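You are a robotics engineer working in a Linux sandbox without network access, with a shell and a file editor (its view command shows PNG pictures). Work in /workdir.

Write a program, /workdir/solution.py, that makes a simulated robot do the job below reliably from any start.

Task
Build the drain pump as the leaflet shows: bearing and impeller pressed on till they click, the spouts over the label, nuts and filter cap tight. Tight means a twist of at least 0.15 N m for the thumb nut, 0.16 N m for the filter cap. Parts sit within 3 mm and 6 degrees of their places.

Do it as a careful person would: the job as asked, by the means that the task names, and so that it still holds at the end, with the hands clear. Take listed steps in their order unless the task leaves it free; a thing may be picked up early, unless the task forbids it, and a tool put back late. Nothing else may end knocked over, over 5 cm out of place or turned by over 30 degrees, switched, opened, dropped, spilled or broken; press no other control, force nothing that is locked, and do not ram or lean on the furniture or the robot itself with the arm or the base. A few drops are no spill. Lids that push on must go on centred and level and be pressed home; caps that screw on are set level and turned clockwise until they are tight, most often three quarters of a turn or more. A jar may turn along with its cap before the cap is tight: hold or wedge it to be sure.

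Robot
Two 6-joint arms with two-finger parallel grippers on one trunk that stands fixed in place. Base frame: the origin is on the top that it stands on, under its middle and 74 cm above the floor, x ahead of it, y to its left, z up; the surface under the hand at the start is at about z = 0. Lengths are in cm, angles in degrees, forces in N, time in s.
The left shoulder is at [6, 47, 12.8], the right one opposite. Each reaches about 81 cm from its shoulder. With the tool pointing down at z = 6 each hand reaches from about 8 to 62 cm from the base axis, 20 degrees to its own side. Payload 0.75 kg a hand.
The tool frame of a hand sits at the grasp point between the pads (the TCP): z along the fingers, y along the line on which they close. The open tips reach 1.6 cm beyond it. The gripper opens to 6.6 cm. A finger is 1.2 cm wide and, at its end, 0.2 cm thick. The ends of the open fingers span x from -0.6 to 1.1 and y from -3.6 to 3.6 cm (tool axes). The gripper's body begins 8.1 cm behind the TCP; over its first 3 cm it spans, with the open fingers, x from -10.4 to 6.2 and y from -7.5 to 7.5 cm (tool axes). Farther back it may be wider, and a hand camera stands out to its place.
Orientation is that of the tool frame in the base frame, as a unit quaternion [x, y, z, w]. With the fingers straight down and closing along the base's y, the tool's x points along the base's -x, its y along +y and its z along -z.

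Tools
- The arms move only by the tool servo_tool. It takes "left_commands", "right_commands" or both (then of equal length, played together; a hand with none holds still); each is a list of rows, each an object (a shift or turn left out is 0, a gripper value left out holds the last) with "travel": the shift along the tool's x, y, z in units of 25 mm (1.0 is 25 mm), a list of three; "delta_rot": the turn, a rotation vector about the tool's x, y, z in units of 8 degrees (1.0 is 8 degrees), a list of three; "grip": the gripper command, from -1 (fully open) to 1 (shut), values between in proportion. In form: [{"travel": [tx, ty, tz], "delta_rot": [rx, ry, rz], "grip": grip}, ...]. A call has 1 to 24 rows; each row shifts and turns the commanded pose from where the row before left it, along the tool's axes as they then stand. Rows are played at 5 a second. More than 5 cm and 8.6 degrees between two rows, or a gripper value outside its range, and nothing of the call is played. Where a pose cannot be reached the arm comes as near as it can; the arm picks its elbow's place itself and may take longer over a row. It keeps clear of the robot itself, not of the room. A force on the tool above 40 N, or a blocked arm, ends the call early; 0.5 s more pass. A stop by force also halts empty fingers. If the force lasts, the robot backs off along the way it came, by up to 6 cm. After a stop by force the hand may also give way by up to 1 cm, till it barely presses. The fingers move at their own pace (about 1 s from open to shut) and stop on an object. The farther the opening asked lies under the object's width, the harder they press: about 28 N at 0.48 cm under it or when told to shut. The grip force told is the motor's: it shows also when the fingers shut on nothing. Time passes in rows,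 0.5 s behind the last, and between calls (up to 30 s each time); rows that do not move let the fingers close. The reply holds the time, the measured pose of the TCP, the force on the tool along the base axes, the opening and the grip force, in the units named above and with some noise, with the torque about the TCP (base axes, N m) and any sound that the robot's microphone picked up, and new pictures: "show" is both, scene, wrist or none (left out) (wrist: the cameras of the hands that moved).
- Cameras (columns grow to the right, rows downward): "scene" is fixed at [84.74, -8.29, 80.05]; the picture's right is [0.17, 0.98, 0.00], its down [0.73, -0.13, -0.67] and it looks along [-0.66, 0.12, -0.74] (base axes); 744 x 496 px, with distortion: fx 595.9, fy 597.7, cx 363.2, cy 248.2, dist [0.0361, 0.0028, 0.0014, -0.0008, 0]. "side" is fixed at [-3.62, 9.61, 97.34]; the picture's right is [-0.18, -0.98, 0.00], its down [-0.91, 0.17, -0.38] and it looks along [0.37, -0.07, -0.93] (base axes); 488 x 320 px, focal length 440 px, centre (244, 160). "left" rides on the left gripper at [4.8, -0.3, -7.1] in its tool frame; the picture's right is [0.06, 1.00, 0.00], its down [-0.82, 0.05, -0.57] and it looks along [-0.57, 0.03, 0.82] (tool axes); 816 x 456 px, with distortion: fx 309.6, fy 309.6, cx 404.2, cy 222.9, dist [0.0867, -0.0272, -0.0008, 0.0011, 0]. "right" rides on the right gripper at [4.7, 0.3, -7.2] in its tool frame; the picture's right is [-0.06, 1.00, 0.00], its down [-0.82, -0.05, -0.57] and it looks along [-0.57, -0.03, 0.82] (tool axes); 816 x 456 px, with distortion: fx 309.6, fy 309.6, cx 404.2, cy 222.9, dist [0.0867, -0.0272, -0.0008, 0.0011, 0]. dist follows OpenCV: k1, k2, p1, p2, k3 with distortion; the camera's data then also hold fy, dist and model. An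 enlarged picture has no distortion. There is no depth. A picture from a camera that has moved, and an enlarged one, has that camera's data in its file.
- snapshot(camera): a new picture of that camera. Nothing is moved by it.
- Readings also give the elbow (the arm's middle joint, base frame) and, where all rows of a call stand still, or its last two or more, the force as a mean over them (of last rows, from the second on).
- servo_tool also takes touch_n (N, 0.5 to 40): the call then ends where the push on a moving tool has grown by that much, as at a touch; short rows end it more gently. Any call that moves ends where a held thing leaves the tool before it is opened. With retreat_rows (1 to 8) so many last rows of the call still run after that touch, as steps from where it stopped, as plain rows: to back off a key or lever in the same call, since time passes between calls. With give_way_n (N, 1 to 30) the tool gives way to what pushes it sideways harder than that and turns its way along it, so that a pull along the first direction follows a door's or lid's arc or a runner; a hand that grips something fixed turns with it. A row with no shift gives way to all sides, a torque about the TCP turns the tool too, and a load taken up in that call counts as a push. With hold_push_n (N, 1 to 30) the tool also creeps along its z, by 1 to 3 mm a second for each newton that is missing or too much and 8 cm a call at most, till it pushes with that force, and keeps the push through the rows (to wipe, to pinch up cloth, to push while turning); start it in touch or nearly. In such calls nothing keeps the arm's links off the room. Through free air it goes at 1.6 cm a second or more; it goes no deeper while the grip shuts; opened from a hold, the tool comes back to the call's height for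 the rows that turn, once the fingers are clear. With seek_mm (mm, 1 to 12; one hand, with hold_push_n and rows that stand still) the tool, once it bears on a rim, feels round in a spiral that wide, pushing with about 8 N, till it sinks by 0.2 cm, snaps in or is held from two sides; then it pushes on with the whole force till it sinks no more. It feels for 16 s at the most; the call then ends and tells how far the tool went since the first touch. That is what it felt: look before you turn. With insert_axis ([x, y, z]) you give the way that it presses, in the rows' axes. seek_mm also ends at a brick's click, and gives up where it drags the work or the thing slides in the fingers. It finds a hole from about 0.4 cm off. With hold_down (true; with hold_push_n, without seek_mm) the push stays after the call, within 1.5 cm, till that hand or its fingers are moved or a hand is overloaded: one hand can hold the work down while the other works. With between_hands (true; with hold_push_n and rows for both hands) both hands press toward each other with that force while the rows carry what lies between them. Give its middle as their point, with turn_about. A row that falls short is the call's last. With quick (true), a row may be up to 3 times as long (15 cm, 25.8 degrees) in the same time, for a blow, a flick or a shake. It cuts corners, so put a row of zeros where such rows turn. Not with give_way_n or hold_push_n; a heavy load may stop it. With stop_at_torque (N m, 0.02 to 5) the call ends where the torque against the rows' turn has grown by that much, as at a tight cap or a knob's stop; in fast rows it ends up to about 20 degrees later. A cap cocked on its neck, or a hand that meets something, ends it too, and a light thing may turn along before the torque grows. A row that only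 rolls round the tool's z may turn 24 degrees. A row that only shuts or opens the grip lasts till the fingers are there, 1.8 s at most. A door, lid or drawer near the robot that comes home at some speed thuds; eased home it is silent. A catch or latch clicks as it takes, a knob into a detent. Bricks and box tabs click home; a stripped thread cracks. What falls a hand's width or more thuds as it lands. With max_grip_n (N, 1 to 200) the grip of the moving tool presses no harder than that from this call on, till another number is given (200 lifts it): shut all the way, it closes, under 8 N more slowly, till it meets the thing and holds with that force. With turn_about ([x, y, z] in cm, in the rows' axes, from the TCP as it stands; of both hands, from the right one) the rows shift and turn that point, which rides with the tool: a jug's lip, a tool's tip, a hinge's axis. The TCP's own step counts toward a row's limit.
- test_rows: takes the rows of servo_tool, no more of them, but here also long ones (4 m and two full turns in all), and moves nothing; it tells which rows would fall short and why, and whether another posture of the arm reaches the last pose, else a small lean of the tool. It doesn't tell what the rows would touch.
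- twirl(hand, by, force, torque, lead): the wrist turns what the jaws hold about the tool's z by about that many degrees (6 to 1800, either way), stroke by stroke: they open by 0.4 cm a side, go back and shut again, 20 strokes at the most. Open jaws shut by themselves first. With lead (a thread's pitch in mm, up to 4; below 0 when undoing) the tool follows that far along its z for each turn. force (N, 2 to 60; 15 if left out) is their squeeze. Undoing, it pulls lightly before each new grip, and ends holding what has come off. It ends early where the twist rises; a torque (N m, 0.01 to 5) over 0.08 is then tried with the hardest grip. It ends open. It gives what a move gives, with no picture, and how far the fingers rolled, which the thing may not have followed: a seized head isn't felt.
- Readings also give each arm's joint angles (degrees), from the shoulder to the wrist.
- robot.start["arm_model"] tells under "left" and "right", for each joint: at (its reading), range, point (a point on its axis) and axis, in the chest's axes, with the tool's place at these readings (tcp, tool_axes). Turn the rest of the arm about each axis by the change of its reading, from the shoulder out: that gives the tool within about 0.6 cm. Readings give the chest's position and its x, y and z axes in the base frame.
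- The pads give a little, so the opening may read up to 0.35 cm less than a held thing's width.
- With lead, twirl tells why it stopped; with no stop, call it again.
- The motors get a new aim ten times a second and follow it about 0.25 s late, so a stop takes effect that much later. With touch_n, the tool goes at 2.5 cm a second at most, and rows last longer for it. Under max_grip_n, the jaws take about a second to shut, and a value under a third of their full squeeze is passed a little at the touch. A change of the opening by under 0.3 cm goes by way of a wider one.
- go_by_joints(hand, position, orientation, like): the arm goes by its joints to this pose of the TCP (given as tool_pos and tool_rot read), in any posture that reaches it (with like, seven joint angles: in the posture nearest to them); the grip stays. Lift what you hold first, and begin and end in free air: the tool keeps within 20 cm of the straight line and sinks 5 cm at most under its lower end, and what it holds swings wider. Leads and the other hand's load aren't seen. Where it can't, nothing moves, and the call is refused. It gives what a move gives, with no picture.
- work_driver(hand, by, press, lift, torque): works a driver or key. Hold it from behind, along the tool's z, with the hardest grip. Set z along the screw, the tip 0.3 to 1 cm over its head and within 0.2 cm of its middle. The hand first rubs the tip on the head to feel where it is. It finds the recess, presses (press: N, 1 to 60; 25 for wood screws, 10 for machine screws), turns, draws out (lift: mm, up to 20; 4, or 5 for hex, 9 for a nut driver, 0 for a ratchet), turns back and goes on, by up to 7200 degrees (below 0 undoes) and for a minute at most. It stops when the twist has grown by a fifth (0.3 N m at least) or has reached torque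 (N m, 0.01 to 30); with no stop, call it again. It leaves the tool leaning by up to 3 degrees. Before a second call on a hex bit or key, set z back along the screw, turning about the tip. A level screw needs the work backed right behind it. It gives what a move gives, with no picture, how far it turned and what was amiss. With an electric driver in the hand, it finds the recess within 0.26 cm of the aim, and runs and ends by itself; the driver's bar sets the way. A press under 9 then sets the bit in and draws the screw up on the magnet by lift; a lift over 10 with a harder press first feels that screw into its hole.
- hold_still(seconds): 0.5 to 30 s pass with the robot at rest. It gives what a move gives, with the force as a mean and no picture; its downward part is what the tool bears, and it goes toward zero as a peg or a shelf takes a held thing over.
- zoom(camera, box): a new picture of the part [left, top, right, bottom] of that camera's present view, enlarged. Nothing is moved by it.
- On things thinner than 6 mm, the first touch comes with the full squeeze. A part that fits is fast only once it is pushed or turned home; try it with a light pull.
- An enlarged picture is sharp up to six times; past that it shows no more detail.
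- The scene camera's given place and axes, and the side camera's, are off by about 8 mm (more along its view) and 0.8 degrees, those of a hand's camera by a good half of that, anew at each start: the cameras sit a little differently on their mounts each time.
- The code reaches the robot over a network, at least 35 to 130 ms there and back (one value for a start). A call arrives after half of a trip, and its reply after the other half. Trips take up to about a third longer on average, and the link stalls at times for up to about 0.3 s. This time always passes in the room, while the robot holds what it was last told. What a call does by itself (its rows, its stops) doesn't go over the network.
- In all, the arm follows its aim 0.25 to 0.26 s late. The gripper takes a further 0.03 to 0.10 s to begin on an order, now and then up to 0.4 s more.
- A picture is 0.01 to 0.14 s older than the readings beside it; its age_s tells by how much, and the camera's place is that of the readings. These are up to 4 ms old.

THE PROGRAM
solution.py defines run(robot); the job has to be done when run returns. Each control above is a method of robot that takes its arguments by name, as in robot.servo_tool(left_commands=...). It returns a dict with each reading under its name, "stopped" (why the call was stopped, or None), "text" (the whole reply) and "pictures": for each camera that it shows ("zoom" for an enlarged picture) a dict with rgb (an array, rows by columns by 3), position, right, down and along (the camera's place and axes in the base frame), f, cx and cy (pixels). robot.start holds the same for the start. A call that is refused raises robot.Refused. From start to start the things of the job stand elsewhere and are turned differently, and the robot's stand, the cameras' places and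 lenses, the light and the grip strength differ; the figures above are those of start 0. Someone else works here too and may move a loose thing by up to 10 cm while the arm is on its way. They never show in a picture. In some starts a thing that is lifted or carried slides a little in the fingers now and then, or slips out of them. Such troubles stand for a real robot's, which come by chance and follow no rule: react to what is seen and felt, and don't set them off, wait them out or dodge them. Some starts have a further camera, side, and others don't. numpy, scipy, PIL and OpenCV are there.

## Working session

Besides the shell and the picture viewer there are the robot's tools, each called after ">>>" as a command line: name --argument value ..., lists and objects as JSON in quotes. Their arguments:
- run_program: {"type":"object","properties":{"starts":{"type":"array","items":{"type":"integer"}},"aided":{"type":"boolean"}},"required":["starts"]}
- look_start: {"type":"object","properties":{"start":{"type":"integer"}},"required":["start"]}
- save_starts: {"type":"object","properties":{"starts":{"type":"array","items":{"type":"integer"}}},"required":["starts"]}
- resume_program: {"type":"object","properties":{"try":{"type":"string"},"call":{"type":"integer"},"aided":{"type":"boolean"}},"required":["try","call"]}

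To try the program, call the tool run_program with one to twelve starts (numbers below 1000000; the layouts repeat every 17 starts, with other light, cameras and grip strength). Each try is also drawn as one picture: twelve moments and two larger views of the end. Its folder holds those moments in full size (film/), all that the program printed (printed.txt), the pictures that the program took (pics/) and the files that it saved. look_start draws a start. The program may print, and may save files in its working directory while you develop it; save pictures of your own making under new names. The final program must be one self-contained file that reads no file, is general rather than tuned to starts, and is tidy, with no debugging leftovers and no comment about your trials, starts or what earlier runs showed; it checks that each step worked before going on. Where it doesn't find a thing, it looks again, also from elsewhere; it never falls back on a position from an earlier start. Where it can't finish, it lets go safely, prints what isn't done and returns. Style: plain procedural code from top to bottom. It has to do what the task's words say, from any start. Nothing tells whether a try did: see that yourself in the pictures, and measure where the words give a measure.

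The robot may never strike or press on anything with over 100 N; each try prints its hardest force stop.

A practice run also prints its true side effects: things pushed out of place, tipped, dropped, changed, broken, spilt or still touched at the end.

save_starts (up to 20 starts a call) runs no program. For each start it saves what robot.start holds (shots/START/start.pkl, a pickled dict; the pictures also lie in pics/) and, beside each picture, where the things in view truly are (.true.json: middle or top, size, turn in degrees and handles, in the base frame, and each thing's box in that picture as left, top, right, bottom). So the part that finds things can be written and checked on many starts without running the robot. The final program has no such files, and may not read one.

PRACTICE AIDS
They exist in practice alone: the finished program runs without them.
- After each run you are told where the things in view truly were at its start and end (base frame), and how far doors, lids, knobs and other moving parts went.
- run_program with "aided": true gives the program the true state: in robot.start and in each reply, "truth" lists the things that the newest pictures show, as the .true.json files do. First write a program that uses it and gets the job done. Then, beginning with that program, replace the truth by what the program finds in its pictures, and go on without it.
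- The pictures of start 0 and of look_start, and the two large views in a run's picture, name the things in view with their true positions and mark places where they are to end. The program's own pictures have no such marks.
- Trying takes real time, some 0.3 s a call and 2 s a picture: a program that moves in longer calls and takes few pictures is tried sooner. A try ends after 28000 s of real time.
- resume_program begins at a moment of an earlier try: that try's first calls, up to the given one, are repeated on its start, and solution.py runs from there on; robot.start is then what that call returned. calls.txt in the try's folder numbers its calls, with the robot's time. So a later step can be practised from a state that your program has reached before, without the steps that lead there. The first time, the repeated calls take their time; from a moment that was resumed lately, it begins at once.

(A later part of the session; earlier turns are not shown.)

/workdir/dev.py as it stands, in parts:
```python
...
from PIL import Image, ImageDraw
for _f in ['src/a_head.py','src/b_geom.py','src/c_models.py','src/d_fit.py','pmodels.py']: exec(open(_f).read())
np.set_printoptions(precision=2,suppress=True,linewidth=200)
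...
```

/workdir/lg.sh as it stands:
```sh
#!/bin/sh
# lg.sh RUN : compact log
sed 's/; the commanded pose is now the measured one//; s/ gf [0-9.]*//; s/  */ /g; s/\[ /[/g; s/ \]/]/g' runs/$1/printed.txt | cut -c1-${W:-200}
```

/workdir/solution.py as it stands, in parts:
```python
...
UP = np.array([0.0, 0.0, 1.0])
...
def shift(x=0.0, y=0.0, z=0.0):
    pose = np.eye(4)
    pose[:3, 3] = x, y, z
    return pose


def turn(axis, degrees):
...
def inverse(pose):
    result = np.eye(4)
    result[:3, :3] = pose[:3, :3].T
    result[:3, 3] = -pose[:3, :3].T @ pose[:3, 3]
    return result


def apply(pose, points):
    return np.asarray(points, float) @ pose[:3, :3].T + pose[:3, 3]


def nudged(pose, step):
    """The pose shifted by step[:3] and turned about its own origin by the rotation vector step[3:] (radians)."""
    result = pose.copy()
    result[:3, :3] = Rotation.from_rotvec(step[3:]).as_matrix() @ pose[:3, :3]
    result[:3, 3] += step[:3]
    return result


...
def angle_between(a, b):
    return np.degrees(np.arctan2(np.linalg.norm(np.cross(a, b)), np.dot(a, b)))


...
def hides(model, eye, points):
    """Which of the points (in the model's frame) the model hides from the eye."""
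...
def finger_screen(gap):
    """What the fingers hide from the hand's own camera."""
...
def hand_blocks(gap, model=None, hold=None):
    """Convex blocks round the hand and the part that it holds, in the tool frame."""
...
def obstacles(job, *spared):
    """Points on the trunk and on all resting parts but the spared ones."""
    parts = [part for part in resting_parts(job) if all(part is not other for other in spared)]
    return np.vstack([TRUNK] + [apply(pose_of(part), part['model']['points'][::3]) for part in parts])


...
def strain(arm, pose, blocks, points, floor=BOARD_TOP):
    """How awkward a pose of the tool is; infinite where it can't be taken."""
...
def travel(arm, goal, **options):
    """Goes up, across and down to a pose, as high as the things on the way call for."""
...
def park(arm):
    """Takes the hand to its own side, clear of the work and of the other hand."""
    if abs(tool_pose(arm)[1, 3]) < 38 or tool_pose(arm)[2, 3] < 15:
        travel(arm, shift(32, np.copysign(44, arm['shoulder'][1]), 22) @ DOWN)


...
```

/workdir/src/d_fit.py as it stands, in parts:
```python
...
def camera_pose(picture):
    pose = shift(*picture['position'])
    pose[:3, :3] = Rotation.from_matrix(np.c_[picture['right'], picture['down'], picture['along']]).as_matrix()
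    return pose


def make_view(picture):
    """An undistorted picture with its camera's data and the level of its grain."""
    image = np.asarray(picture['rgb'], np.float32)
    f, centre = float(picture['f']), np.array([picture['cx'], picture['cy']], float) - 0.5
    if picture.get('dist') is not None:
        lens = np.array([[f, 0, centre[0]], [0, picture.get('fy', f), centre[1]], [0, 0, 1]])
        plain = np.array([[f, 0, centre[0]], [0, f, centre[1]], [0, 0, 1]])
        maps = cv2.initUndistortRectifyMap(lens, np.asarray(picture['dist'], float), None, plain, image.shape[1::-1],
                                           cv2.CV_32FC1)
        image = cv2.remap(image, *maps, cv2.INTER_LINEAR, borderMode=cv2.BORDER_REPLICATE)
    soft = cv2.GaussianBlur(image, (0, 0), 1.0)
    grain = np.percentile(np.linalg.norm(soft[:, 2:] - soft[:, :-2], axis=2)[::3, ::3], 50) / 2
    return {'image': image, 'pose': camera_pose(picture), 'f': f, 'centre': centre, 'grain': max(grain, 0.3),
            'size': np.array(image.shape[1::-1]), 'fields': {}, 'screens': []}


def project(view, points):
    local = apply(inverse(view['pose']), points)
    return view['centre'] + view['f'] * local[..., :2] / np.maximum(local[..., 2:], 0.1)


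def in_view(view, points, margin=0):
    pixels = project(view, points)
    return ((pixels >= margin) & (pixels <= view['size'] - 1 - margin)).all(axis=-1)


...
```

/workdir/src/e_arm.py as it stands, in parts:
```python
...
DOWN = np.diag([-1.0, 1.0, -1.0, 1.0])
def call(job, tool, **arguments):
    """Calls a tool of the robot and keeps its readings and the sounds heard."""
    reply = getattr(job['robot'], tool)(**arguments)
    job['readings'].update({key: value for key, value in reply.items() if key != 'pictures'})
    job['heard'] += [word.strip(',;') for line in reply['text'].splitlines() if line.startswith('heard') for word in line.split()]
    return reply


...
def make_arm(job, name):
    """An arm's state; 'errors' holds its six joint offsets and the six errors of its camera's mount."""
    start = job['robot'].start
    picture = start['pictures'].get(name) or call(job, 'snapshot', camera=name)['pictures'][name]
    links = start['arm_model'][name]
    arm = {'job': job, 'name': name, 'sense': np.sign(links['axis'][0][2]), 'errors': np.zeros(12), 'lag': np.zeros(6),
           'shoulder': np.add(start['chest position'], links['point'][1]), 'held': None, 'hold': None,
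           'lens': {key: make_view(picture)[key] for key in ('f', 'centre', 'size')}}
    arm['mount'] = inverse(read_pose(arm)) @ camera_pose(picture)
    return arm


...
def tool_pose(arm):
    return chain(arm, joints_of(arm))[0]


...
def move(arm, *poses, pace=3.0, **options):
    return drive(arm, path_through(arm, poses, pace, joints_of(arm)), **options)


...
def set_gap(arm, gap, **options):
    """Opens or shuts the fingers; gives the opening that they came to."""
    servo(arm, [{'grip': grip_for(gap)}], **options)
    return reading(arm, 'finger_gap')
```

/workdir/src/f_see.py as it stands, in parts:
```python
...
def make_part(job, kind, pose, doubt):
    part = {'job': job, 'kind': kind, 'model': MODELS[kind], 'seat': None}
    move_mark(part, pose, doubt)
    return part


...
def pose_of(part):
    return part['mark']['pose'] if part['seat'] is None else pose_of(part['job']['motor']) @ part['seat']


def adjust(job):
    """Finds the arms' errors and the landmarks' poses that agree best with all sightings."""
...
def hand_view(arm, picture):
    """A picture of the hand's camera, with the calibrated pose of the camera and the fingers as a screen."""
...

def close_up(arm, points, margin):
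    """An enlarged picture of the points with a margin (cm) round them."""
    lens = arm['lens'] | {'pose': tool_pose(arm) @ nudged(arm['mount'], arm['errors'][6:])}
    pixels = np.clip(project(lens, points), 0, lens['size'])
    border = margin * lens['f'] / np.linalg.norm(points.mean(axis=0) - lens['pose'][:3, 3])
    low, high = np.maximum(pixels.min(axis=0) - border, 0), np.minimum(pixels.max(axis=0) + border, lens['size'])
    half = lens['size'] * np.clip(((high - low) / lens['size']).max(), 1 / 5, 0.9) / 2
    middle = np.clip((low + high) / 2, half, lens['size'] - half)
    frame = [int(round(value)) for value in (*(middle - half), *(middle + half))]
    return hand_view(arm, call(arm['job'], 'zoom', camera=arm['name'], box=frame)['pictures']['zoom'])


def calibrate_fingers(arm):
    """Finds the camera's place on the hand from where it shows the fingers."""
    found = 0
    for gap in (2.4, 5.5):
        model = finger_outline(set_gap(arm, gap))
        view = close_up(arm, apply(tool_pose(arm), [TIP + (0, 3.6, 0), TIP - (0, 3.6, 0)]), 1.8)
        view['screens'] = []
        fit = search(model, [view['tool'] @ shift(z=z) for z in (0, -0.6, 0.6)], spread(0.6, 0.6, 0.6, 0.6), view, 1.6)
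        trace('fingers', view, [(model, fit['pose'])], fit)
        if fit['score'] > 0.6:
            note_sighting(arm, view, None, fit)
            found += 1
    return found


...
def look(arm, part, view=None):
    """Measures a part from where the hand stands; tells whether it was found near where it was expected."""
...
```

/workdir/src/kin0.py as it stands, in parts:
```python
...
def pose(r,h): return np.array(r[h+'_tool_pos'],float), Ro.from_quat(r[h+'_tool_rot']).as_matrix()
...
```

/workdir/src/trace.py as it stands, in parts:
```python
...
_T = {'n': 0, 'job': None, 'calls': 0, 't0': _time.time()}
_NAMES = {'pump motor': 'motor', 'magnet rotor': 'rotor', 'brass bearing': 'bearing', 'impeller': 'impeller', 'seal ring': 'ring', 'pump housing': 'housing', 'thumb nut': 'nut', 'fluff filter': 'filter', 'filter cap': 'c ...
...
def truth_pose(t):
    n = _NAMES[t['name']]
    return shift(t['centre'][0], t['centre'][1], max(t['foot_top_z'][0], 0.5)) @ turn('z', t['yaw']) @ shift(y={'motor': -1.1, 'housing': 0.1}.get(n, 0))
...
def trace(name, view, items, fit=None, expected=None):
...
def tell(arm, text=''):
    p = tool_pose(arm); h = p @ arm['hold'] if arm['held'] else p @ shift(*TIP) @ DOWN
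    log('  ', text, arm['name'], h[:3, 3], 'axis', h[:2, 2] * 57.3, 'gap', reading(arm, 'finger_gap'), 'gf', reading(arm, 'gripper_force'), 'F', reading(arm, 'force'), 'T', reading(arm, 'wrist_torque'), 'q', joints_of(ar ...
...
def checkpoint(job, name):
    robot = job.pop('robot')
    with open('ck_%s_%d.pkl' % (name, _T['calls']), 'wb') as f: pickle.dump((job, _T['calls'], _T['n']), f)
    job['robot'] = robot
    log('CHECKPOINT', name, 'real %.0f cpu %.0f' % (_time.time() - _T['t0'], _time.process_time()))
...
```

```bash
cd /workdir && python - <<'E'
s=open('src/f_see.py').read()
old=s[s.index('def close_up'):s.index('def calibrate_fingers')]
new='''def zoom_on(job, camera, lens, points, margin):
    """An enlarged picture of the points with a margin (cm) round them."""
    plain = (np.clip(project(lens, points), 0, lens['size']) - lens['centre']) / lens['f']
    squares = (plain ** 2).sum(axis=1, keepdims=True)
    pixels = lens['centre'] + lens['f'] * plain * (1 + lens['bulge'][0] * squares + lens['bulge'][1] * squares ** 2)
    border = margin * lens['f'] / np.linalg.norm(points.mean(axis=0) - lens['pose'][:3, 3])
    low, high = np.maximum(pixels.min(axis=0) - border, 0), np.minimum(pixels.max(axis=0) + border, lens['size'])
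    half = lens['size'] * np.clip(((high - low) / lens['size']).max(), 1 / 5, 0.9) / 2
    middle = np.clip((low + high) / 2, half, lens['size'] - half)
    frame = [int(round(value)) for value in (*(middle - half), *(middle + half))]
    return call(job, 'zoom', camera=camera, box=frame)['pictures']['zoom']


def hand_lens(arm, tool):
    """The hand camera's data with the tool at a pose."""
    return arm['lens'] | {'pose': tool @ nudged(arm['mount'], arm['errors'][6:])}


def close_up(arm, points, margin):
    return hand_view(arm, zoom_on(arm['job'], arm['name'], hand_lens(arm, tool_pose(arm)), points, margin))


'''
s=s.replace(old,new); open('src/f_see.py','w').write(s)
s=open('src/d_fit.py').read()
old=s[s.index('def make_view'):s.index('def project')]
new='''def make_lens(picture):
    """A camera's data."""
    return {'pose': camera_pose(picture), 'f': float(picture['f']), 'centre': np.array([picture['cx'], picture['cy']]) - 0.5,
            'size': np.array(np.shape(picture['rgb'])[1::-1]),
            'bulge': np.zeros(5) if picture.get('dist') is None else np.asarray(picture['dist'], float)}


def make_view(picture):
    """An undistorted picture with its camera's data and the level of its grain."""
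    image, lens = np.asarray(picture['rgb'], np.float32), make_lens(picture)
    if lens['bulge'].any():
        matrix = np.array([[lens['f'], 0, lens['centre'][0]], [0, lens['f'], lens['centre'][1]], [0, 0, 1]])
        image = cv2.undistort(image, matrix, lens['bulge'])
    soft = cv2.GaussianBlur(image, (0, 0), 1.0)
    grain = np.percentile(np.linalg.norm(soft[:, 2:] - soft[:, :-2], axis=2)[::3, ::3], 50) / 2
    return lens | {'image': image, 'grain': max(grain, 0.3), 'fields': {}, 'screens': []}


'''
s=s.replace(old,new); open('src/d_fit.py','w').write(s)
s=open('src/e_arm.py').read()
s=s.replace("""'lens': {key: make_view(picture)[key] for key in ('f', 'centre', 'size')}}""","""'lens': make_lens(picture)}""")
open('src/e_arm.py','w').write(s)
E
cat > exp/col.py <<'E'
def start_job(robot):
    job = {'robot': robot, 'readings': {k: v for k, v in robot.start.items() if k != 'pictures'}, 'marks': [], 'sightings': [], 'parts': [], 'heard': []}
    job['arms'] = [make_arm(job, name) for name in ('left', 'right')]
    job['scene'] = make_lens(robot.start['pictures']['scene'])
    adjust(job); _T['job'] = job
    return job
def other(arm): return [a for a in arm['job']['arms'] if a is not arm][0]
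def cell_corners(centre, half, top=8):
    return np.array([(centre[0] + x, centre[1] + y, z) for x in (-half, half) for y in (-half, half) for z in (0, top)])
def vantage(arm, place):
    blocks, points = hand_blocks(6.6), obstacles(arm['job'])
    poses = [shift(*place[:2], 17) @ turn('z', yaw) @ shift(x=-back) @ DOWN for yaw in range(0, 360, 20) for back in (12, 6)]
    return min(poses, key=lambda pose: strain(arm, pose, blocks, points) + np.linalg.norm(pose[:3, 3] - tool_pose(arm)[:3, 3]) / 60)
def plain(arm, pts):
    tool = tool_pose(arm); lens = hand_lens(arm, tool); eye = lens['pose'][:3, 3]
    seen = in_view(lens, pts, 8) & ~hides(finger_screen(6.6), apply(inverse(tool), eye), apply(inverse(tool), pts))
    return seen.mean() > .85 and angle_between(eye - pts.mean(axis=0), UP) < 52
def run(robot):
    job = start_job(robot); L, R = job['arms']; seen = {}
    def note():
        for t in job['readings'].get('truth', []): seen[t['name'], tuple(np.round(t['centre']))] = t
    note()
    for x in (18, 38):
        for y in range(-40, 41, 20):
            trace('scene %d %d' % (x, y), make_view(zoom_on(job, 'scene', job['scene'], cell_corners((x, y), 10), 2)), []); note()
    for arm in (R, L):
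        move(arm, shift(36, -40 * arm['sense'], 19) @ turn('y', 20) @ DOWN, rest=1); calibrate_fingers(arm); set_gap(arm, 6.6); note()
    call(job, 'snapshot', camera='scene'); note()
    for t in seen.values():
        if t['name'] in _NAMES: job['parts'].append(make_part(job, _NAMES[t['name']], truth_pose(t), 1.0) | {'tried': 0})
    job['parts'].sort(key=lambda p: -len(p['model']['points']) * p['model']['spacing'])
    cells = [(x, y) for x in (13, 23, 33, 43) for y in range(-45, 46, 10)]
    for arm in (R, L):
        for part in job['parts']:
            if part['tried'] or (arm is R and pose_of(part)[1, 3] > 3): continue
            park(other(arm)); travel(arm, vantage(arm, pose_of(part)[:3, 3])); tell(arm, 'vantage')
            for p in job['parts']:
                if p is part or plain(arm, apply(pose_of(p), p['model']['points'])): look(arm, p); p['tried'] += 1; note()
            for c in list(cells):
                g = np.array([(c[0] + x, c[1] + y, 2) for x in (-5, 0, 5) for y in (-5, 0, 5)])
                if plain(arm, g) and (len(cells) % 3 == 0 or any(abs(pose_of(p)[:2, 3] - c).max() < 5 for p in job['parts'])):
                    cells.remove(c); trace('cell %d %d' % c, close_up(arm, cell_corners(c, 5, 6), 1.5), [])
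    pickle.dump(list(seen.values()), open('truth.pkl', 'wb')); checkpoint(job, 'end')
    print(' ' * 2500)
E
cat src/[a-i]_*.py src/trace.py exp/col.py > solution.py
```

```text
(no output)
```

>>> run_program --starts '[22,23,25,26,30,31,33,18,19,20,21,32]' --aided true

```text
start 22: the program ran to its end; ended at 37 s after 52 calls; force stops 0; side effects: none; picture: runs/015_start22/film.png
truly, at the start (base frame, cm): pump motor middle [38.8, 1.5, 5.6], turned -176.0 degrees; magnet rotor middle [27.4, 6.0, 4.0], turned -38.0 degrees; seal ring middle [34.2, 20.3, 2.0], turned -92.0 degrees; pump housing middle [17.9, -10.2, 4.7], turned -101.0 degrees; fluff filter middle [28.5, 12.6, 3.5], turned 121.0 degrees; brass bearing middle [14.6, 4.5, 1.2], turned -94.0 degrees; impeller middle [25.8, 27.7, 1.7], turned -107.0 degrees; thumb nut middle [17.1, 9.8, 1.7], turned -151.0 degrees; thumb nut middle [15.4, -25.1, 1.7], turned -130.0 degrees; thumb nut middle [31.1, -18.2, 1.7], turned -150.0 degrees; filter cap middle [42.6, -14.3, 2.9], turned -60.0 degrees; drain pump kit board middle [42.1, 1.6, 0.9], turned -92.0 degrees; leaflet middle [59.2, 1.0, 14.2], turned -92.0 degrees
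truly, at the end (base frame, cm): pump motor middle [38.8, 1.5, 5.6], turned -176.0 degrees; magnet rotor middle [27.4, 6.0, 4.0], turned -38.0 degrees; seal ring middle [34.2, 20.3, 2.0], turned -92.0 degrees; pump housing middle [17.9, -10.2, 4.7], turned -101.0 degrees; fluff filter middle [28.5, 12.6, 3.5], turned 121.0 degrees; brass bearing middle [14.6, 4.5, 1.2], turned -94.0 degrees; impeller middle [25.8, 27.7, 1.7], turned -107.0 degrees; thumb nut middle [17.1, 9.8, 1.7], turned -151.0 degrees; thumb nut middle [15.4, -25.1, 1.7], turned -130.0 degrees; thumb nut middle [31.1, -18.2, 1.7], turned -150.0 degrees; filter cap middle [42.6, -14.3, 2.9], turned -60.0 degrees; drain pump kit board middle [42.1, 1.6, 0.9], turned -92.0 degrees; leaflet middle [59.2, 1.0, 14.2], turned -92.0 degrees

start 23: the program ran to its end; ended at 34 s after 47 calls; force stops 0; side effects: none; picture: runs/015_start23/film.png
truly, at the start (base frame, cm): pump motor middle [37.4, 1.5, 5.6], turned 93.0 degrees; magnet rotor middle [24.6, 24.6, 4.0], turned 103.0 degrees; seal ring middle [34.7, 13.5, 2.0], turned -90.0 degrees; pump housing middle [19.0, -5.8, 4.7], turned -179.0 degrees; fluff filter middle [12.1, 11.1, 1.9], turned 86.0 degrees; brass bearing middle [35.5, 21.1, 1.5], turned -34.0 degrees; impeller middle [15.3, 18.8, 1.4], turned 121.0 degrees; thumb nut middle [21.6, 11.8, 1.7], turned -111.0 degrees; thumb nut middle [28.6, -41.0, 1.7], turned -3.0 degrees; thumb nut middle [45.2, -15.0, 1.7], turned -77.0 degrees; filter cap middle [36.7, -15.6, 2.9], turned -33.0 degrees; drain pump kit board middle [43.2, -5.0, 0.9], turned -90.0 degrees; leaflet middle [60.3, -5.0, 14.2], turned -90.0 degrees
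truly, at the end (base frame, cm): pump motor middle [37.4, 1.5, 5.6], turned 93.0 degrees; magnet rotor middle [24.6, 24.6, 4.0], turned 103.0 degrees; seal ring middle [34.7, 13.5, 2.0], turned -90.0 degrees; pump housing middle [19.0, -5.8, 4.7], turned -179.0 degrees; fluff filter middle [12.1, 11.1, 1.9], turned 86.0 degrees; brass bearing middle [35.5, 21.1, 1.5], turned -34.0 degrees; impeller middle [15.3, 18.8, 1.4], turned 121.0 degrees; thumb nut middle [21.6, 11.8, 1.7], turned -111.0 degrees; thumb nut middle [28.6, -41.0, 1.7], turned -3.0 degrees; thumb nut middle [45.2, -15.0, 1.7], turned -77.0 degrees; filter cap middle [36.7, -15.6, 2.9], turned -33.0 degrees; drain pump kit board middle [43.2, -5.0, 0.9], turned -90.0 degrees

start 25: the program ran to its end; ended at 42 s after 57 calls; force stops 0; side effects: none; picture: runs/015_start25/film.png
truly, at the start (base frame, cm): pump motor middle [21.8, -10.8, 5.6], turned 180.0 degrees; magnet rotor middle [30.4, 3.3, 4.0], turned -1.0 degrees; seal ring middle [32.1, 11.1, 2.0], turned -87.0 degrees; pump housing middle [31.6, -37.2, 4.7], turned 18.0 degrees; fluff filter middle [34.6, 26.9, 3.5], turned -150.0 degrees; brass bearing middle [26.2, 24.3, 1.5], turned -114.0 degrees; impeller middle [43.7, 1.6, 1.7], turned -86.0 degrees; thumb nut middle [43.6, -34.3, 1.7], turned 56.0 degrees; thumb nut middle [19.7, -23.1, 1.7], turned -69.0 degrees; thumb nut middle [14.8, -32.6, 1.0], turned 137.0 degrees; filter cap middle [40.3, -13.8, 2.9], turned -110.0 degrees; drain pump kit board middle [41.5, -7.0, 0.9], turned -87.0 degrees; leaflet middle [58.6, -6.1, 14.2], turned -87.0 degrees
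truly, at the end (base frame, cm): pump motor middle [21.8, -10.8, 5.6], turned 180.0 degrees; magnet rotor middle [30.4, 3.3, 4.0], turned -1.0 degrees; seal ring middle [32.1, 11.1, 2.0], turned -87.0 degrees; pump housing middle [31.6, -37.2, 4.7], turned 18.0 degrees; fluff filter middle [34.6, 26.9, 3.5], turned -150.0 degrees; brass bearing middle [26.2, 24.3, 1.5], turned -114.0 degrees; impeller middle [43.7, 1.6, 1.7], turned -86.0 degrees; thumb nut middle [43.6, -34.3, 1.7], turned 56.0 degrees; thumb nut middle [19.7, -23.1, 1.7], turned -69.0 degrees; thumb nut middle [14.8, -32.6, 1.0], turned 137.0 degrees; filter cap middle [40.3, -13.8, 2.9], turned -110.0 degrees; drain pump kit board middle [41.5, -7.0, 0.9], turned -87.0 degrees; leaflet middle [58.6, -6.1, 14.2], turned -87.0 degrees

start 26: the program ran to its end; ended at 48 s after 63 calls; force stops 0; side effects: none; picture: runs/015_start26/film.png
truly, at the start (base frame, cm): pump motor middle [13.0, -22.9, 5.3], turned 53.0 degrees; magnet rotor middle [34.6, -14.3, 4.0], turned -58.0 degrees; seal ring middle [34.4, 15.8, 2.0], turned -90.0 degrees; pump housing middle [38.3, -23.2, 4.7], turned -90.0 degrees; fluff filter middle [39.4, 6.1, 3.5], turned -81.0 degrees; brass bearing middle [34.5, 36.0, 1.5], turned 119.0 degrees; impeller middle [46.7, 0.1, 1.7], turned -13.0 degrees; thumb nut middle [28.4, 10.2, 1.7], turned 5.0 degrees; thumb nut middle [19.1, 2.4, 1.7], turned -112.0 degrees; thumb nut middle [25.8, -14.5, 1.7], turned -164.0 degrees; filter cap middle [37.0, -33.6, 2.9], turned -175.0 degrees; drain pump kit board middle [42.9, -2.7, 0.9], turned -90.0 degrees; leaflet middle [60.0, -2.7, 14.2], turned -90.0 degrees
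truly, at the end (base frame, cm): pump motor middle [13.0, -22.9, 5.3], turned 53.0 degrees; magnet rotor middle [34.6, -14.3, 4.0], turned -58.0 degrees; seal ring middle [34.4, 15.8, 2.0], turned -90.0 degrees; pump housing middle [38.3, -23.2, 4.7], turned -90.0 degrees; fluff filter middle [39.4, 6.1, 3.5], turned -81.0 degrees; brass bearing middle [34.5, 36.0, 1.5], turned 119.0 degrees; impeller middle [46.7, 0.1, 1.7], turned -13.0 degrees; thumb nut middle [28.4, 10.2, 1.7], turned 5.0 degrees; thumb nut middle [19.1, 2.4, 1.7], turned -112.0 degrees; thumb nut middle [25.8, -14.5, 1.7], turned -164.0 degrees; filter cap middle [37.0, -33.6, 2.9], turned -175.0 degrees; drain pump kit board middle [42.9, -2.7, 0.9], turned -90.0 degrees

start 30: the program ran to its end; ended at 41 s after 53 calls; force stops 0; side effects: none; picture: runs/015_start30/film.png
truly, at the start (base frame, cm): pump motor middle [36.8, 1.4, 5.6], turned 150.0 degrees; magnet rotor middle [31.9, -10.1, 4.0], turned 60.0 degrees; seal ring middle [34.1, 15.0, 2.0], turned -92.0 degrees; pump housing middle [41.0, -25.2, 4.7], turned 1.0 degrees; fluff filter middle [11.6, 4.6, 1.9], turned -96.0 degrees; brass bearing middle [17.2, 22.7, 1.5], turned 26.0 degrees; impeller middle [15.8, 10.9, 1.7], turned 75.0 degrees; thumb nut middle [25.0, -1.2, 1.7], turned 147.0 degrees; thumb nut middle [22.6, -9.4, 1.7], turned -170.0 degrees; thumb nut middle [16.4, -18.8, 1.7], turned 8.0 degrees; filter cap middle [25.4, -35.7, 2.9], turned -28.0 degrees; drain pump kit board middle [42.0, -3.7, 0.9], turned -92.0 degrees; leaflet middle [59.1, -4.3, 14.2], turned -92.0 degrees
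truly, at the end (base frame, cm): pump motor middle [36.8, 1.4, 5.6], turned 150.0 degrees; magnet rotor middle [31.9, -10.1, 4.0], turned 60.0 degrees; seal ring middle [34.1, 15.0, 2.0], turned -92.0 degrees; pump housing middle [41.0, -25.2, 4.7], turned 1.0 degrees; fluff filter middle [11.6, 4.6, 1.9], turned -96.0 degrees; brass bearing middle [17.2, 22.7, 1.5], turned 26.0 degrees; impeller middle [15.8, 10.9, 1.7], turned 75.0 degrees; thumb nut middle [25.0, -1.2, 1.7], turned 147.0 degrees; thumb nut middle [22.6, -9.4, 1.7], turned -170.0 degrees; thumb nut middle [16.4, -18.8, 1.7], turned 8.0 degrees; filter cap middle [25.4, -35.7, 2.9], turned -28.0 degrees

start 31: the program ran to its end; ended at 37 s after 57 calls; force stops 0; side effects: none; picture: runs/015_start31/film.png
truly, at the start (base frame, cm): pump motor middle [16.1, 1.0, 5.6], turned 78.0 degrees; magnet rotor middle [24.5, 24.2, 4.0], turned 96.0 degrees; seal ring middle [34.9, 17.3, 2.0], turned -90.0 degrees; pump housing middle [14.8, -21.6, 4.5], turned 168.0 degrees; fluff filter middle [14.7, 15.7, 3.0], turned -121.0 degrees; brass bearing middle [44.3, 6.2, 1.5], turned 35.0 degrees; impeller middle [45.3, 30.0, 1.7], turned -99.0 degrees; thumb nut middle [45.7, 11.3, 1.7], turned 27.0 degrees; thumb nut middle [38.1, -12.2, 1.7], turned -68.0 degrees; thumb nut middle [36.8, -33.9, 1.7], turned 6.0 degrees; filter cap middle [30.6, 0.9, 2.9], turned 136.0 degrees; drain pump kit board middle [43.4, -1.2, 0.9], turned -90.0 degrees; leaflet middle [60.5, -1.3, 14.2], turned -90.0 degrees
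truly, at the end (base frame, cm): pump motor middle [16.1, 1.0, 5.6], turned 78.0 degrees; magnet rotor middle [24.5, 24.2, 4.0], turned 96.0 degrees; seal ring middle [34.9, 17.3, 2.0], turned -90.0 degrees; pump housing middle [14.8, -21.6, 4.5], turned 168.0 degrees; fluff filter middle [14.7, 15.7, 3.0], turned -121.0 degrees; brass bearing middle [44.3, 6.2, 1.5], turned 35.0 degrees; impeller middle [45.3, 30.0, 1.7], turned -99.0 degrees; thumb nut middle [45.7, 11.3, 1.7], turned 27.0 degrees; thumb nut middle [38.1, -12.2, 1.7], turned -68.0 degrees; thumb nut middle [36.8, -33.9, 1.7], turned 6.0 degrees; filter cap middle [30.6, 0.9, 2.9], turned 136.0 degrees; drain pump kit board middle [43.4, -1.2, 0.9], turned -90.0 degrees; leaflet middle [60.5, -1.3, 14.2], turned -90.0 degrees

start 33: the program ran to its end; ended at 41 s after 57 calls; force stops 0; side effects: none; picture: runs/015_start33/film.png
truly, at the start (base frame, cm): pump motor middle [17.2, 2.1, 5.7], turned -90.0 degrees; magnet rotor middle [42.7, 1.3, 4.0], turned -82.0 degrees; seal ring middle [35.3, 17.6, 2.0], turned -90.0 degrees; pump housing middle [43.2, -29.0, 4.7], turned 174.0 degrees; fluff filter middle [35.8, 2.4, 3.5], turned 152.0 degrees; brass bearing middle [28.8, -6.7, 1.5], turned 37.0 degrees; impeller middle [43.6, 13.1, 1.7], turned -175.0 degrees; thumb nut middle [29.7, -35.6, 1.7], turned -153.0 degrees; thumb nut middle [37.8, -9.7, 1.7], turned -35.0 degrees; thumb nut middle [26.7, -11.7, 1.7], turned -46.0 degrees; filter cap middle [18.5, -29.7, 2.9], turned 133.0 degrees; drain pump kit board middle [43.8, -0.9, 0.9], turned -90.0 degrees; leaflet middle [60.9, -0.9, 14.2], turned -90.0 degrees
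truly, at the end (base frame, cm): pump motor middle [17.2, 2.1, 5.7], turned -90.0 degrees; magnet rotor middle [42.7, 1.3, 4.0], turned -82.0 degrees; seal ring middle [35.3, 17.6, 2.0], turned -90.0 degrees; pump housing middle [43.2, -29.0, 4.7], turned 174.0 degrees; fluff filter middle [35.8, 2.4, 3.5], turned 152.0 degrees; brass bearing middle [28.8, -6.7, 1.5], turned 37.0 degrees; impeller middle [43.6, 13.1, 1.7], turned -175.0 degrees; thumb nut middle [29.7, -35.6, 1.7], turned -153.0 degrees; thumb nut middle [37.8, -9.7, 1.7], turned -35.0 degrees; thumb nut middle [26.7, -11.7, 1.7], turned -46.0 degrees; filter cap middle [18.5, -29.7, 2.9], turned 133.0 degrees; drain pump kit board middle [43.8, -0.9, 0.9], turned -90.0 degrees; leaflet middle [60.9, -0.9, 14.2], turned -90.0 degrees

start 18: the program ran to its end; ended at 42 s after 58 calls; force stops 0; side effects: none; picture: runs/015_start18/film.png
truly, at the start (base frame, cm): pump motor middle [38.3, 6.5, 5.6], turned 145.0 degrees; magnet rotor middle [16.1, -1.7, 4.0], turned 35.0 degrees; seal ring middle [32.3, 21.6, 2.0], turned -89.0 degrees; pump housing middle [41.6, -28.7, 4.7], turned -73.0 degrees; fluff filter middle [40.3, 19.7, 3.5], turned -120.0 degrees; brass bearing middle [24.3, 11.4, 1.5], turned -61.0 degrees; impeller middle [25.2, 40.2, 1.7], turned -139.0 degrees; thumb nut middle [14.9, -17.4, 1.7], turned 71.0 degrees; thumb nut middle [18.5, 3.7, 1.7], turned -100.0 degrees; thumb nut middle [38.2, -8.7, 1.7], turned -124.0 degrees; filter cap middle [24.4, -32.3, 2.9], turned -105.0 degrees; drain pump kit board middle [41.2, 3.3, 0.9], turned -89.0 degrees; leaflet middle [58.3, 3.6, 14.2], turned -89.0 degrees
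truly, at the end (base frame, cm): pump motor middle [38.3, 6.5, 5.6], turned 145.0 degrees; magnet rotor middle [16.1, -1.7, 4.0], turned 35.0 degrees; seal ring middle [32.3, 21.6, 2.0], turned -89.0 degrees; pump housing middle [41.6, -28.7, 4.7], turned -73.0 degrees; fluff filter middle [40.3, 19.7, 3.5], turned -120.0 degrees; brass bearing middle [24.3, 11.4, 1.5], turned -61.0 degrees; impeller middle [25.2, 40.2, 1.7], turned -139.0 degrees; thumb nut middle [14.9, -17.4, 1.7], turned 71.0 degrees; thumb nut middle [18.5, 3.7, 1.7], turned -100.0 degrees; thumb nut middle [38.2, -8.7, 1.7], turned -124.0 degrees; filter cap middle [24.4, -32.3, 2.9], turned -105.0 degrees

start 19: the program ran to its end; ended at 49 s after 59 calls; force stops 0; side effects: none; picture: runs/015_start19/film.png
truly, at the start (base frame, cm): pump motor middle [18.3, -0.6, 5.6], turned -109.0 degrees; magnet rotor middle [40.4, 17.0, 4.0], turned 112.0 degrees; seal ring middle [33.2, 16.1, 2.0], turned -90.0 degrees; pump housing middle [36.8, -22.9, 4.7], turned -90.0 degrees; fluff filter middle [43.6, 25.3, 3.5], turned 160.0 degrees; brass bearing middle [15.6, 18.5, 1.5], turned 149.0 degrees; impeller middle [35.6, 8.9, 1.7], turned 113.0 degrees; thumb nut middle [18.9, 13.8, 1.7], turned -91.0 degrees; thumb nut middle [41.0, -3.4, 1.7], turned -147.0 degrees; thumb nut middle [35.1, -35.3, 1.7], turned -126.0 degrees; filter cap middle [16.6, -26.4, 2.9], turned -179.0 degrees; drain pump kit board middle [41.5, -2.5, 0.9], turned -90.0 degrees; leaflet middle [58.6, -2.6, 14.2], turned -90.0 degrees
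truly, at the end (base frame, cm): pump motor middle [18.3, -0.6, 5.6], turned -109.0 degrees; magnet rotor middle [40.4, 17.0, 4.0], turned 112.0 degrees; seal ring middle [33.2, 16.1, 2.0], turned -90.0 degrees; pump housing middle [36.8, -22.9, 4.7], turned -90.0 degrees; fluff filter middle [43.6, 25.3, 3.5], turned 160.0 degrees; brass bearing middle [15.6, 18.5, 1.5], turned 149.0 degrees; impeller middle [35.6, 8.9, 1.7], turned 113.0 degrees; thumb nut middle [18.9, 13.8, 1.7], turned -91.0 degrees; thumb nut middle [41.0, -3.4, 1.7], turned -147.0 degrees; thumb nut middle [35.1, -35.3, 1.7], turned -126.0 degrees; filter cap middle [16.6, -26.4, 2.9], turned -179.0 degrees; drain pump kit board middle [41.5, -2.5, 0.9], turned -90.0 degrees

start 20: the program ran to its end; ended at 42 s after 53 calls; force stops 0; side effects: none; picture: runs/015_start20/film.png
truly, at the start (base frame, cm): pump motor middle [36.7, -6.2, 5.6], turned 154.0 degrees; magnet rotor middle [23.2, -10.1, 4.0], turned 135.0 degrees; seal ring middle [33.0, 13.7, 2.0], turned -92.0 degrees; pump housing middle [35.4, -25.4, 4.7], turned -92.0 degrees; fluff filter middle [22.7, 0.5, 3.5], turned 41.0 degrees; brass bearing middle [43.2, 15.2, 1.5], turned 152.0 degrees; impeller middle [40.1, 27.2, 1.7], turned -110.0 degrees; thumb nut middle [34.1, 6.6, 1.7], turned -89.0 degrees; thumb nut middle [14.9, -33.1, 1.7], turned -125.0 degrees; thumb nut middle [31.8, -37.1, 1.7], turned 100.0 degrees; filter cap middle [38.6, -36.7, 2.9], turned 7.0 degrees; drain pump kit board middle [40.8, -5.1, 0.9], turned -92.0 degrees; leaflet middle [57.8, -5.8, 14.2], turned -92.0 degrees
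truly, at the end (base frame, cm): pump motor middle [36.7, -6.2, 5.6], turned 154.0 degrees; magnet rotor middle [23.2, -10.1, 4.0], turned 135.0 degrees; seal ring middle [33.0, 13.7, 2.0], turned -92.0 degrees; pump housing middle [35.4, -25.4, 4.7], turned -92.0 degrees; fluff filter middle [22.7, 0.5, 3.5], turned 41.0 degrees; brass bearing middle [43.2, 15.2, 1.5], turned 152.0 degrees; impeller middle [40.1, 27.2, 1.7], turned -110.0 degrees; thumb nut middle [34.1, 6.6, 1.7], turned -89.0 degrees; thumb nut middle [14.9, -33.1, 1.7], turned -125.0 degrees; thumb nut middle [31.8, -37.1, 1.7], turned 100.0 degrees; filter cap middle [38.6, -36.7, 2.9], turned 7.0 degrees; drain pump kit board middle [40.8, -5.1, 0.9], turned -92.0 degrees; leaflet middle [57.8, -5.8, 14.2], turned -92.0 degrees

start 21: the program ran to its end; ended at 44 s after 55 calls; force stops 0; side effects: none; picture: runs/015_start21/film.png
truly, at the start (base frame, cm): pump motor middle [40.1, 14.1, 5.6], turned -101.0 degrees; magnet rotor middle [30.2, 45.9, 4.0], turned 87.0 degrees; seal ring middle [32.7, 26.5, 2.0], turned -88.0 degrees; pump housing middle [38.5, -7.9, 4.7], turned -19.0 degrees; fluff filter middle [21.2, 44.8, 3.5], turned -138.0 degrees; brass bearing middle [36.8, 33.4, 1.5], turned 2.0 degrees; impeller middle [17.1, 19.5, 1.7], turned -68.0 degrees; thumb nut middle [21.0, 12.5, 1.7], turned 5.0 degrees; thumb nut middle [27.4, -24.6, 1.7], turned -151.0 degrees; thumb nut middle [20.0, 1.0, 1.7], turned 73.0 degrees; filter cap middle [35.5, -30.9, 2.9], turned -110.0 degrees; drain pump kit board middle [41.9, 8.4, 0.9], turned -88.0 degrees; leaflet middle [59.0, 9.1, 14.2], turned -88.0 degrees
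truly, at the end (base frame, cm): pump motor middle [40.1, 14.1, 5.6], turned -101.0 degrees; magnet rotor middle [30.2, 45.9, 4.0], turned 87.0 degrees; seal ring middle [32.7, 26.5, 2.0], turned -88.0 degrees; pump housing middle [38.5, -7.9, 4.7], turned -19.0 degrees; fluff filter middle [21.2, 44.8, 3.5], turned -138.0 degrees; brass bearing middle [36.8, 33.4, 1.5], turned 2.0 degrees; impeller middle [17.1, 19.5, 1.7], turned -68.0 degrees; thumb nut middle [21.0, 12.5, 1.7], turned 5.0 degrees; thumb nut middle [27.4, -24.6, 1.7], turned -151.0 degrees; thumb nut middle [20.0, 1.0, 1.7], turned 73.0 degrees; filter cap middle [35.5, -30.9, 2.9], turned -110.0 degrees

start 32: the program ran to its end; ended at 41 s after 57 calls; force stops 0; side effects: none; picture: runs/015_start32/film.png
truly, at the start (base frame, cm): pump motor middle [32.0, -4.0, 5.6], turned -121.0 degrees; magnet rotor middle [29.8, 11.0, 4.0], turned 16.0 degrees; seal ring middle [34.3, 16.9, 2.0], turned -90.0 degrees; pump housing middle [38.5, -22.1, 4.7], turned -90.0 degrees; fluff filter middle [23.5, 23.0, 3.5], turned 163.0 degrees; brass bearing middle [17.1, 4.7, 1.5], turned -63.0 degrees; impeller middle [20.4, -6.2, 1.7], turned -97.0 degrees; thumb nut middle [18.6, 12.4, 1.7], turned 46.0 degrees; thumb nut middle [17.8, -13.9, 1.7], turned 8.0 degrees; thumb nut middle [17.0, -27.6, 1.7], turned 117.0 degrees; filter cap middle [36.4, -36.5, 2.9], turned 51.0 degrees; drain pump kit board middle [42.9, -1.6, 0.9], turned -90.0 degrees; leaflet middle [60.0, -1.5, 14.2], turned -90.0 degrees
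truly, at the end (base frame, cm): pump motor middle [32.0, -4.0, 5.6], turned -121.0 degrees; magnet rotor middle [29.8, 11.0, 4.0], turned 16.0 degrees; seal ring middle [34.3, 16.9, 2.0], turned -90.0 degrees; pump housing middle [38.5, -22.1, 4.7], turned -90.0 degrees; fluff filter middle [23.5, 23.0, 3.5], turned 163.0 degrees; brass bearing middle [17.1, 4.7, 1.5], turned -63.0 degrees; impeller middle [20.4, -6.2, 1.7], turned -97.0 degrees; thumb nut middle [18.6, 12.4, 1.7], turned 46.0 degrees; thumb nut middle [17.8, -13.9, 1.7], turned 8.0 degrees; thumb nut middle [17.0, -27.6, 1.7], turned 117.0 degrees; filter cap middle [36.4, -36.5, 2.9], turned 51.0 degrees; drain pump kit board middle [42.9, -1.6, 0.9], turned -90.0 degrees
```

```bash
cd /workdir && ./lg.sh 015_start23 | cut -c1-150 | grep -v scene; for s in 18 19 20 21 22 25 26 30 31 32 33; do echo -n "$s: "; grep -oE "#[0-9]+ [a-z]+ s=[0-9.]+|vantage|! .*" runs/015_start$s/printed.txt | sed -E 's/#0*([0-9]+) (....?)[a-z]* s=0/\1\2/; s/vantage/|/' | tr '\n' ' '; echo; done
```

```text
[13 5s] #011 fingers s=0.95 n=152 [35.51 -40. 18.3] tilt 159.2
[15 7s] #012 fingers s=0.97 n=132 [35.95 -40.01 18.76] tilt 159.3
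[19 13s] #013 fingers s=0.90 n=145 [35.91 40.02 18.74] tilt 160.0
[21 14s] #014 fingers s=0.89 n=131 [35.84 40.06 18.77] tilt 159.5
[23 15s] ! snapshot None ['taken']
[24 18s] vantage right [32.25 -9.25 14.98] axis [-0.53 1.15] gap 6.61 F [-5.8, -9.2, -2.3] T [-0.03, 0.09, -0.11] q [55.7 21.6 72.1 -1.1 86.9 -4.2]
[25 18s] #015 motor s=0.71 n=975 [38.65 1.2 0.87] tilt 0.7 d [0.15 -0.36 -0.03 -0.73 0.02 0.5]
[26 18s] #016 ring s=0.83 n=277 [34.8 13.55 1.63] tilt 0.1 d [0.1 0.05 -0.07 -0.07 0.03 0.]
[27 18s] #017 nut s=0.73 n=301 [45.4 -14.94 1.06] tilt 0.3 d [0.2 0.06 0.16 0.3 -0.14 0.07]
[28 18s] #018 cell 43 5
[29 22s] vantage right [18.2 -12.07 15.47] axis [-0.3 0.1] gap 6.61 F [3.1, 8.8, 2.2] T [-0.09, 0.0, -0.1] q [71. 3.5 96.7 -0.3 79.7 -9.]
[30 22s] #019 housing s=0.82 n=650 [19.19 -5.91 0.88] tilt 0.0 d [0.19 -0.01 -0.02 -0.03 -0.02 0.33]
[31 22s] #020 cap s=0.68 n=422 [36.97 -15.53 0.87] tilt 0.1 d [0.27 0.07 -0.03 -0.06 -0.05 1.34]
[32 22s] #021 nut s=0.74 n=292 [21.68 11.58 1.08] tilt 0.2 d [0.08 -0.22 0.18 -0.18 -0.06 0.02]
[33 22s] #022 nut s=0.72 n=292 [45.38 -14.92 1.01] tilt 0.1 d [-0.07 0.04 0.11 0.09 0.06 0.69]
[34 22s] #023 cell 13 -5
[35 22s] #024 cell 23 -5
[36 27s] vantage right [22.1 -40.86 15.28] axis [-0.37 -1.21] gap 6.61 F [5.0, 3.3, 3.5] T [0.0, -0.11, -0.14] q [19.3 -35.4 132.8 1. 81.8 19.]
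[37 27s] #025 nut s=0.80 n=299 [28.68 -41.05 0.9] tilt 0.5 d [0.08 -0.05 -0. -0.37 0.39 0.05]
[38 27s] #026 cell 33 -45
[39 27s] #027 cell 43 -45
[40 32s] vantage left [14.48 23.25 15.25] axis [-1.2 -0.71] gap 6.59 F [0.9, -1.6, 1.5] T [0.05, 0.04, 0.11] q [71.8 -18.2 120.5 -1.4 78.1 -27.9]
[41 32s] #028 ring s=0.63 n=159 [33.19 12.38 2.61] tilt 3.5 d [-1.61 -1.2 1. -3.55 0.27 -36.47]
[42 32s] #029 filter s=0.29 n=335 [12.77 13.95 -0.78] tilt 4.7 d [0.67 2.85 -1.28 0.69 -5.1 87.37]
[43 32s] #030 impeller s=0.47 n=421 [15.92 20.29 0.03] tilt 19.5 d [0.62 1.49 -0.47 -1.35 -19.41 -3.12]
[44 32s] #031 bearing s=0.84 n=298 [35.76 21.13 0.69] tilt 2.8 d [0.26 0.03 -0.21 2.78 -0.18 -1.72]
[45 32s] #032 nut s=0.72 n=301 [21.56 12.21 0.4] tilt 1.7 d [0.34 0.38 -0.5 1.63 -0.55 13.65]
[46 32s] #033 rotor s=0.72 n=225 [25.05 24.46 1.02] tilt 0.5 d [0.45 -0.14 0.12 0.15 -0.44 -0.4]
[47 32s] #034 cell 13 15
[47 32s] CHECKPOINT end real 113 cpu 6
 
18: 11fing.93 12fing.88 13fing.94 14fing.87 ! snapshot None ['taken'] | 15hous.82 | 17hous.83 18cap.79 19nut.88 | 21nut.87 | 22nut.85 23nut.83 24nut.88 25roto.86 | 27moto.71 28filt.60 29bear.84 30nut.83 | 33ring.86 34filt.70 35bear.86 36nut.80 | 39impe.82 
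19: 11fing.94 12fing.93 13fing.96 14fing.93 ! snapshot None ['taken'] | 15moto.70 | 18hous.79 | 20cap.70 21nut.77 | 25impe.68 26nut.81 | 29ring.85 30impe.86 31bear.84 32roto.85 | 37filt.69 | 39bear.82 40nut.80 
20: 11fing.93 12fing.94 13fing.93 14fing.88 ! snapshot None ['taken'] | 15moto.74 16nut.80 17roto.80 | 18hous.83 19nut.85 20roto.88 | 23cap.76 24nut.83 | 25filt.66 26nut.85 27roto.87 | 31nut.82 | 33ring.85 34impe.83 35bear.87 36nut.85 
21: 11fing.92 12fing.97 13fing.95 14fing.93 ! snapshot None ['taken'] | 15hous.83 | 18cap.76 19nut.78 | 21nut.80 22nut.79 | 24moto.62 25nut.15 | 28moto.66 29ring.82 30impe.67 31bear.87 32nut.29 | 35filt.66 36impe.87 37roto.79 
22: 11fing.95 12fing.98 13fing.96 14fing.96 ! snapshot None ['taken'] | 15moto.69 16cap.68 17bear.21 18nut.81 | 22hous.80 23bear.28 24nut.79 | 28nut.78 29nut.77 | 31ring.85 32filt.61 33impe.84 | 35ring.88 36filt.59 37roto.82 
25: 11fing.96 12fing.98 13fing.94 14fing.96 ! snapshot None ['taken'] | 15moto.75 16nut.80 | 19hous.81 20nut.80 | 23cap.77 24nut.78 | 27impe.79 | 30nut.86 31nut.74 | 34ring.87 35filt.77 36bear.94 37roto.82 
26: 11fing.93 12fing.96 13fing.93 14fing.94 ! snapshot None ['taken'] | 15moto.74 | 19hous.84 20cap.75 | 24impe.81 | 25nut.86 26nut.84 | 29cap.73 30nut.88 31roto.87 | 33ring.86 34nut.84 | 37ring.84 38filt.62 39impe.86 40nut.83 41nut.85 | 43bear.86 
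30: 11fing.92 12fing.82 13fing.91 14fing.91 ! snapshot None ['taken'] | 15moto.70 16ring.86 17filt.26 18impe.80 19nut.77 20roto.85 | 23hous.84 24roto.63 | 26cap.68 27nut.82 | 30nut.80 31nut.80 32nut.81 33roto.75 | 35impe.60 36bear.80 
31: 11fing.92 12fing.96 13fing.90 14fing.83 ! snapshot None ['taken'] | 15moto.67 16nut.83 | 19hous.84 20nut.80 | 23cap.68 | 26ring.79 27filt.37 28impe.79 29nut.81 30roto.75 | 36cap.15 37ring.78 38impe.75 39bear.80 40nut.80 
32: 11fing.94 12fing.95 13fing.94 14fing.94 ! snapshot None ['taken'] | 15moto.74 16nut.82 | 19hous.79 20cap.71 | 22impe.74 23bear.89 24nut.83 | 28nut.85 29nut.80 | 32ring.82 33filt.67 34roto.67 | 36filt.63 37bear.79 38nut.81 39roto.85 
33: 11fing.93 12fing.92 13fing.91 14fing.91 ! snapshot None ['taken'] | 15moto.69 16bear.86 17nut.79 18nut.81 | 22hous.80 23bear.89 24nut.73 25nut.83 | 29cap.68 | 32filt.65 33bear.87 34nut.81 35nut.83 36roto.80 | 39ring.82 40impe.82 
```

```bash
cd /workdir && C=4 S=.6 python tv.py 015_start23 2 3 4 8 9 015_start26 2 7 8 015_start22 3 4 7 8
```

```text
(no output)
```

View /workdir/pics/m.png

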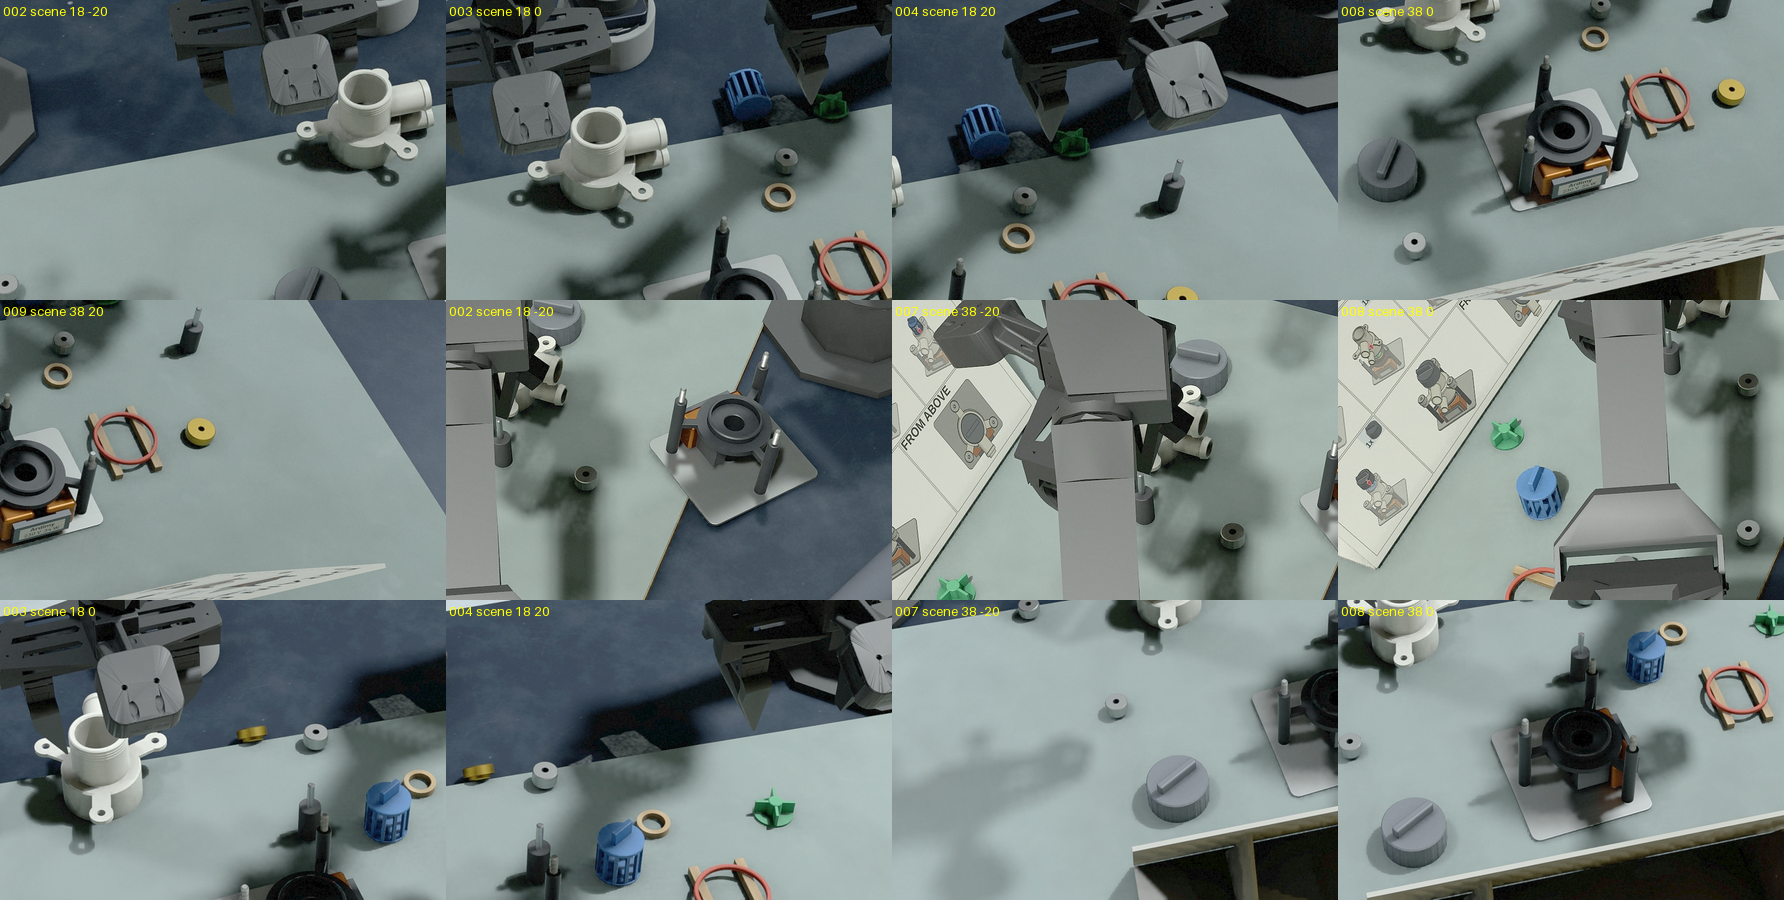

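```bash
cd /workdir && C=3 S=.7 python tv.py 015_start23 29 30 015_start30 17 015_start25 35 015_start31 27 36 015_start21 25 32 015_start22 23
```

```text
(no output)
```

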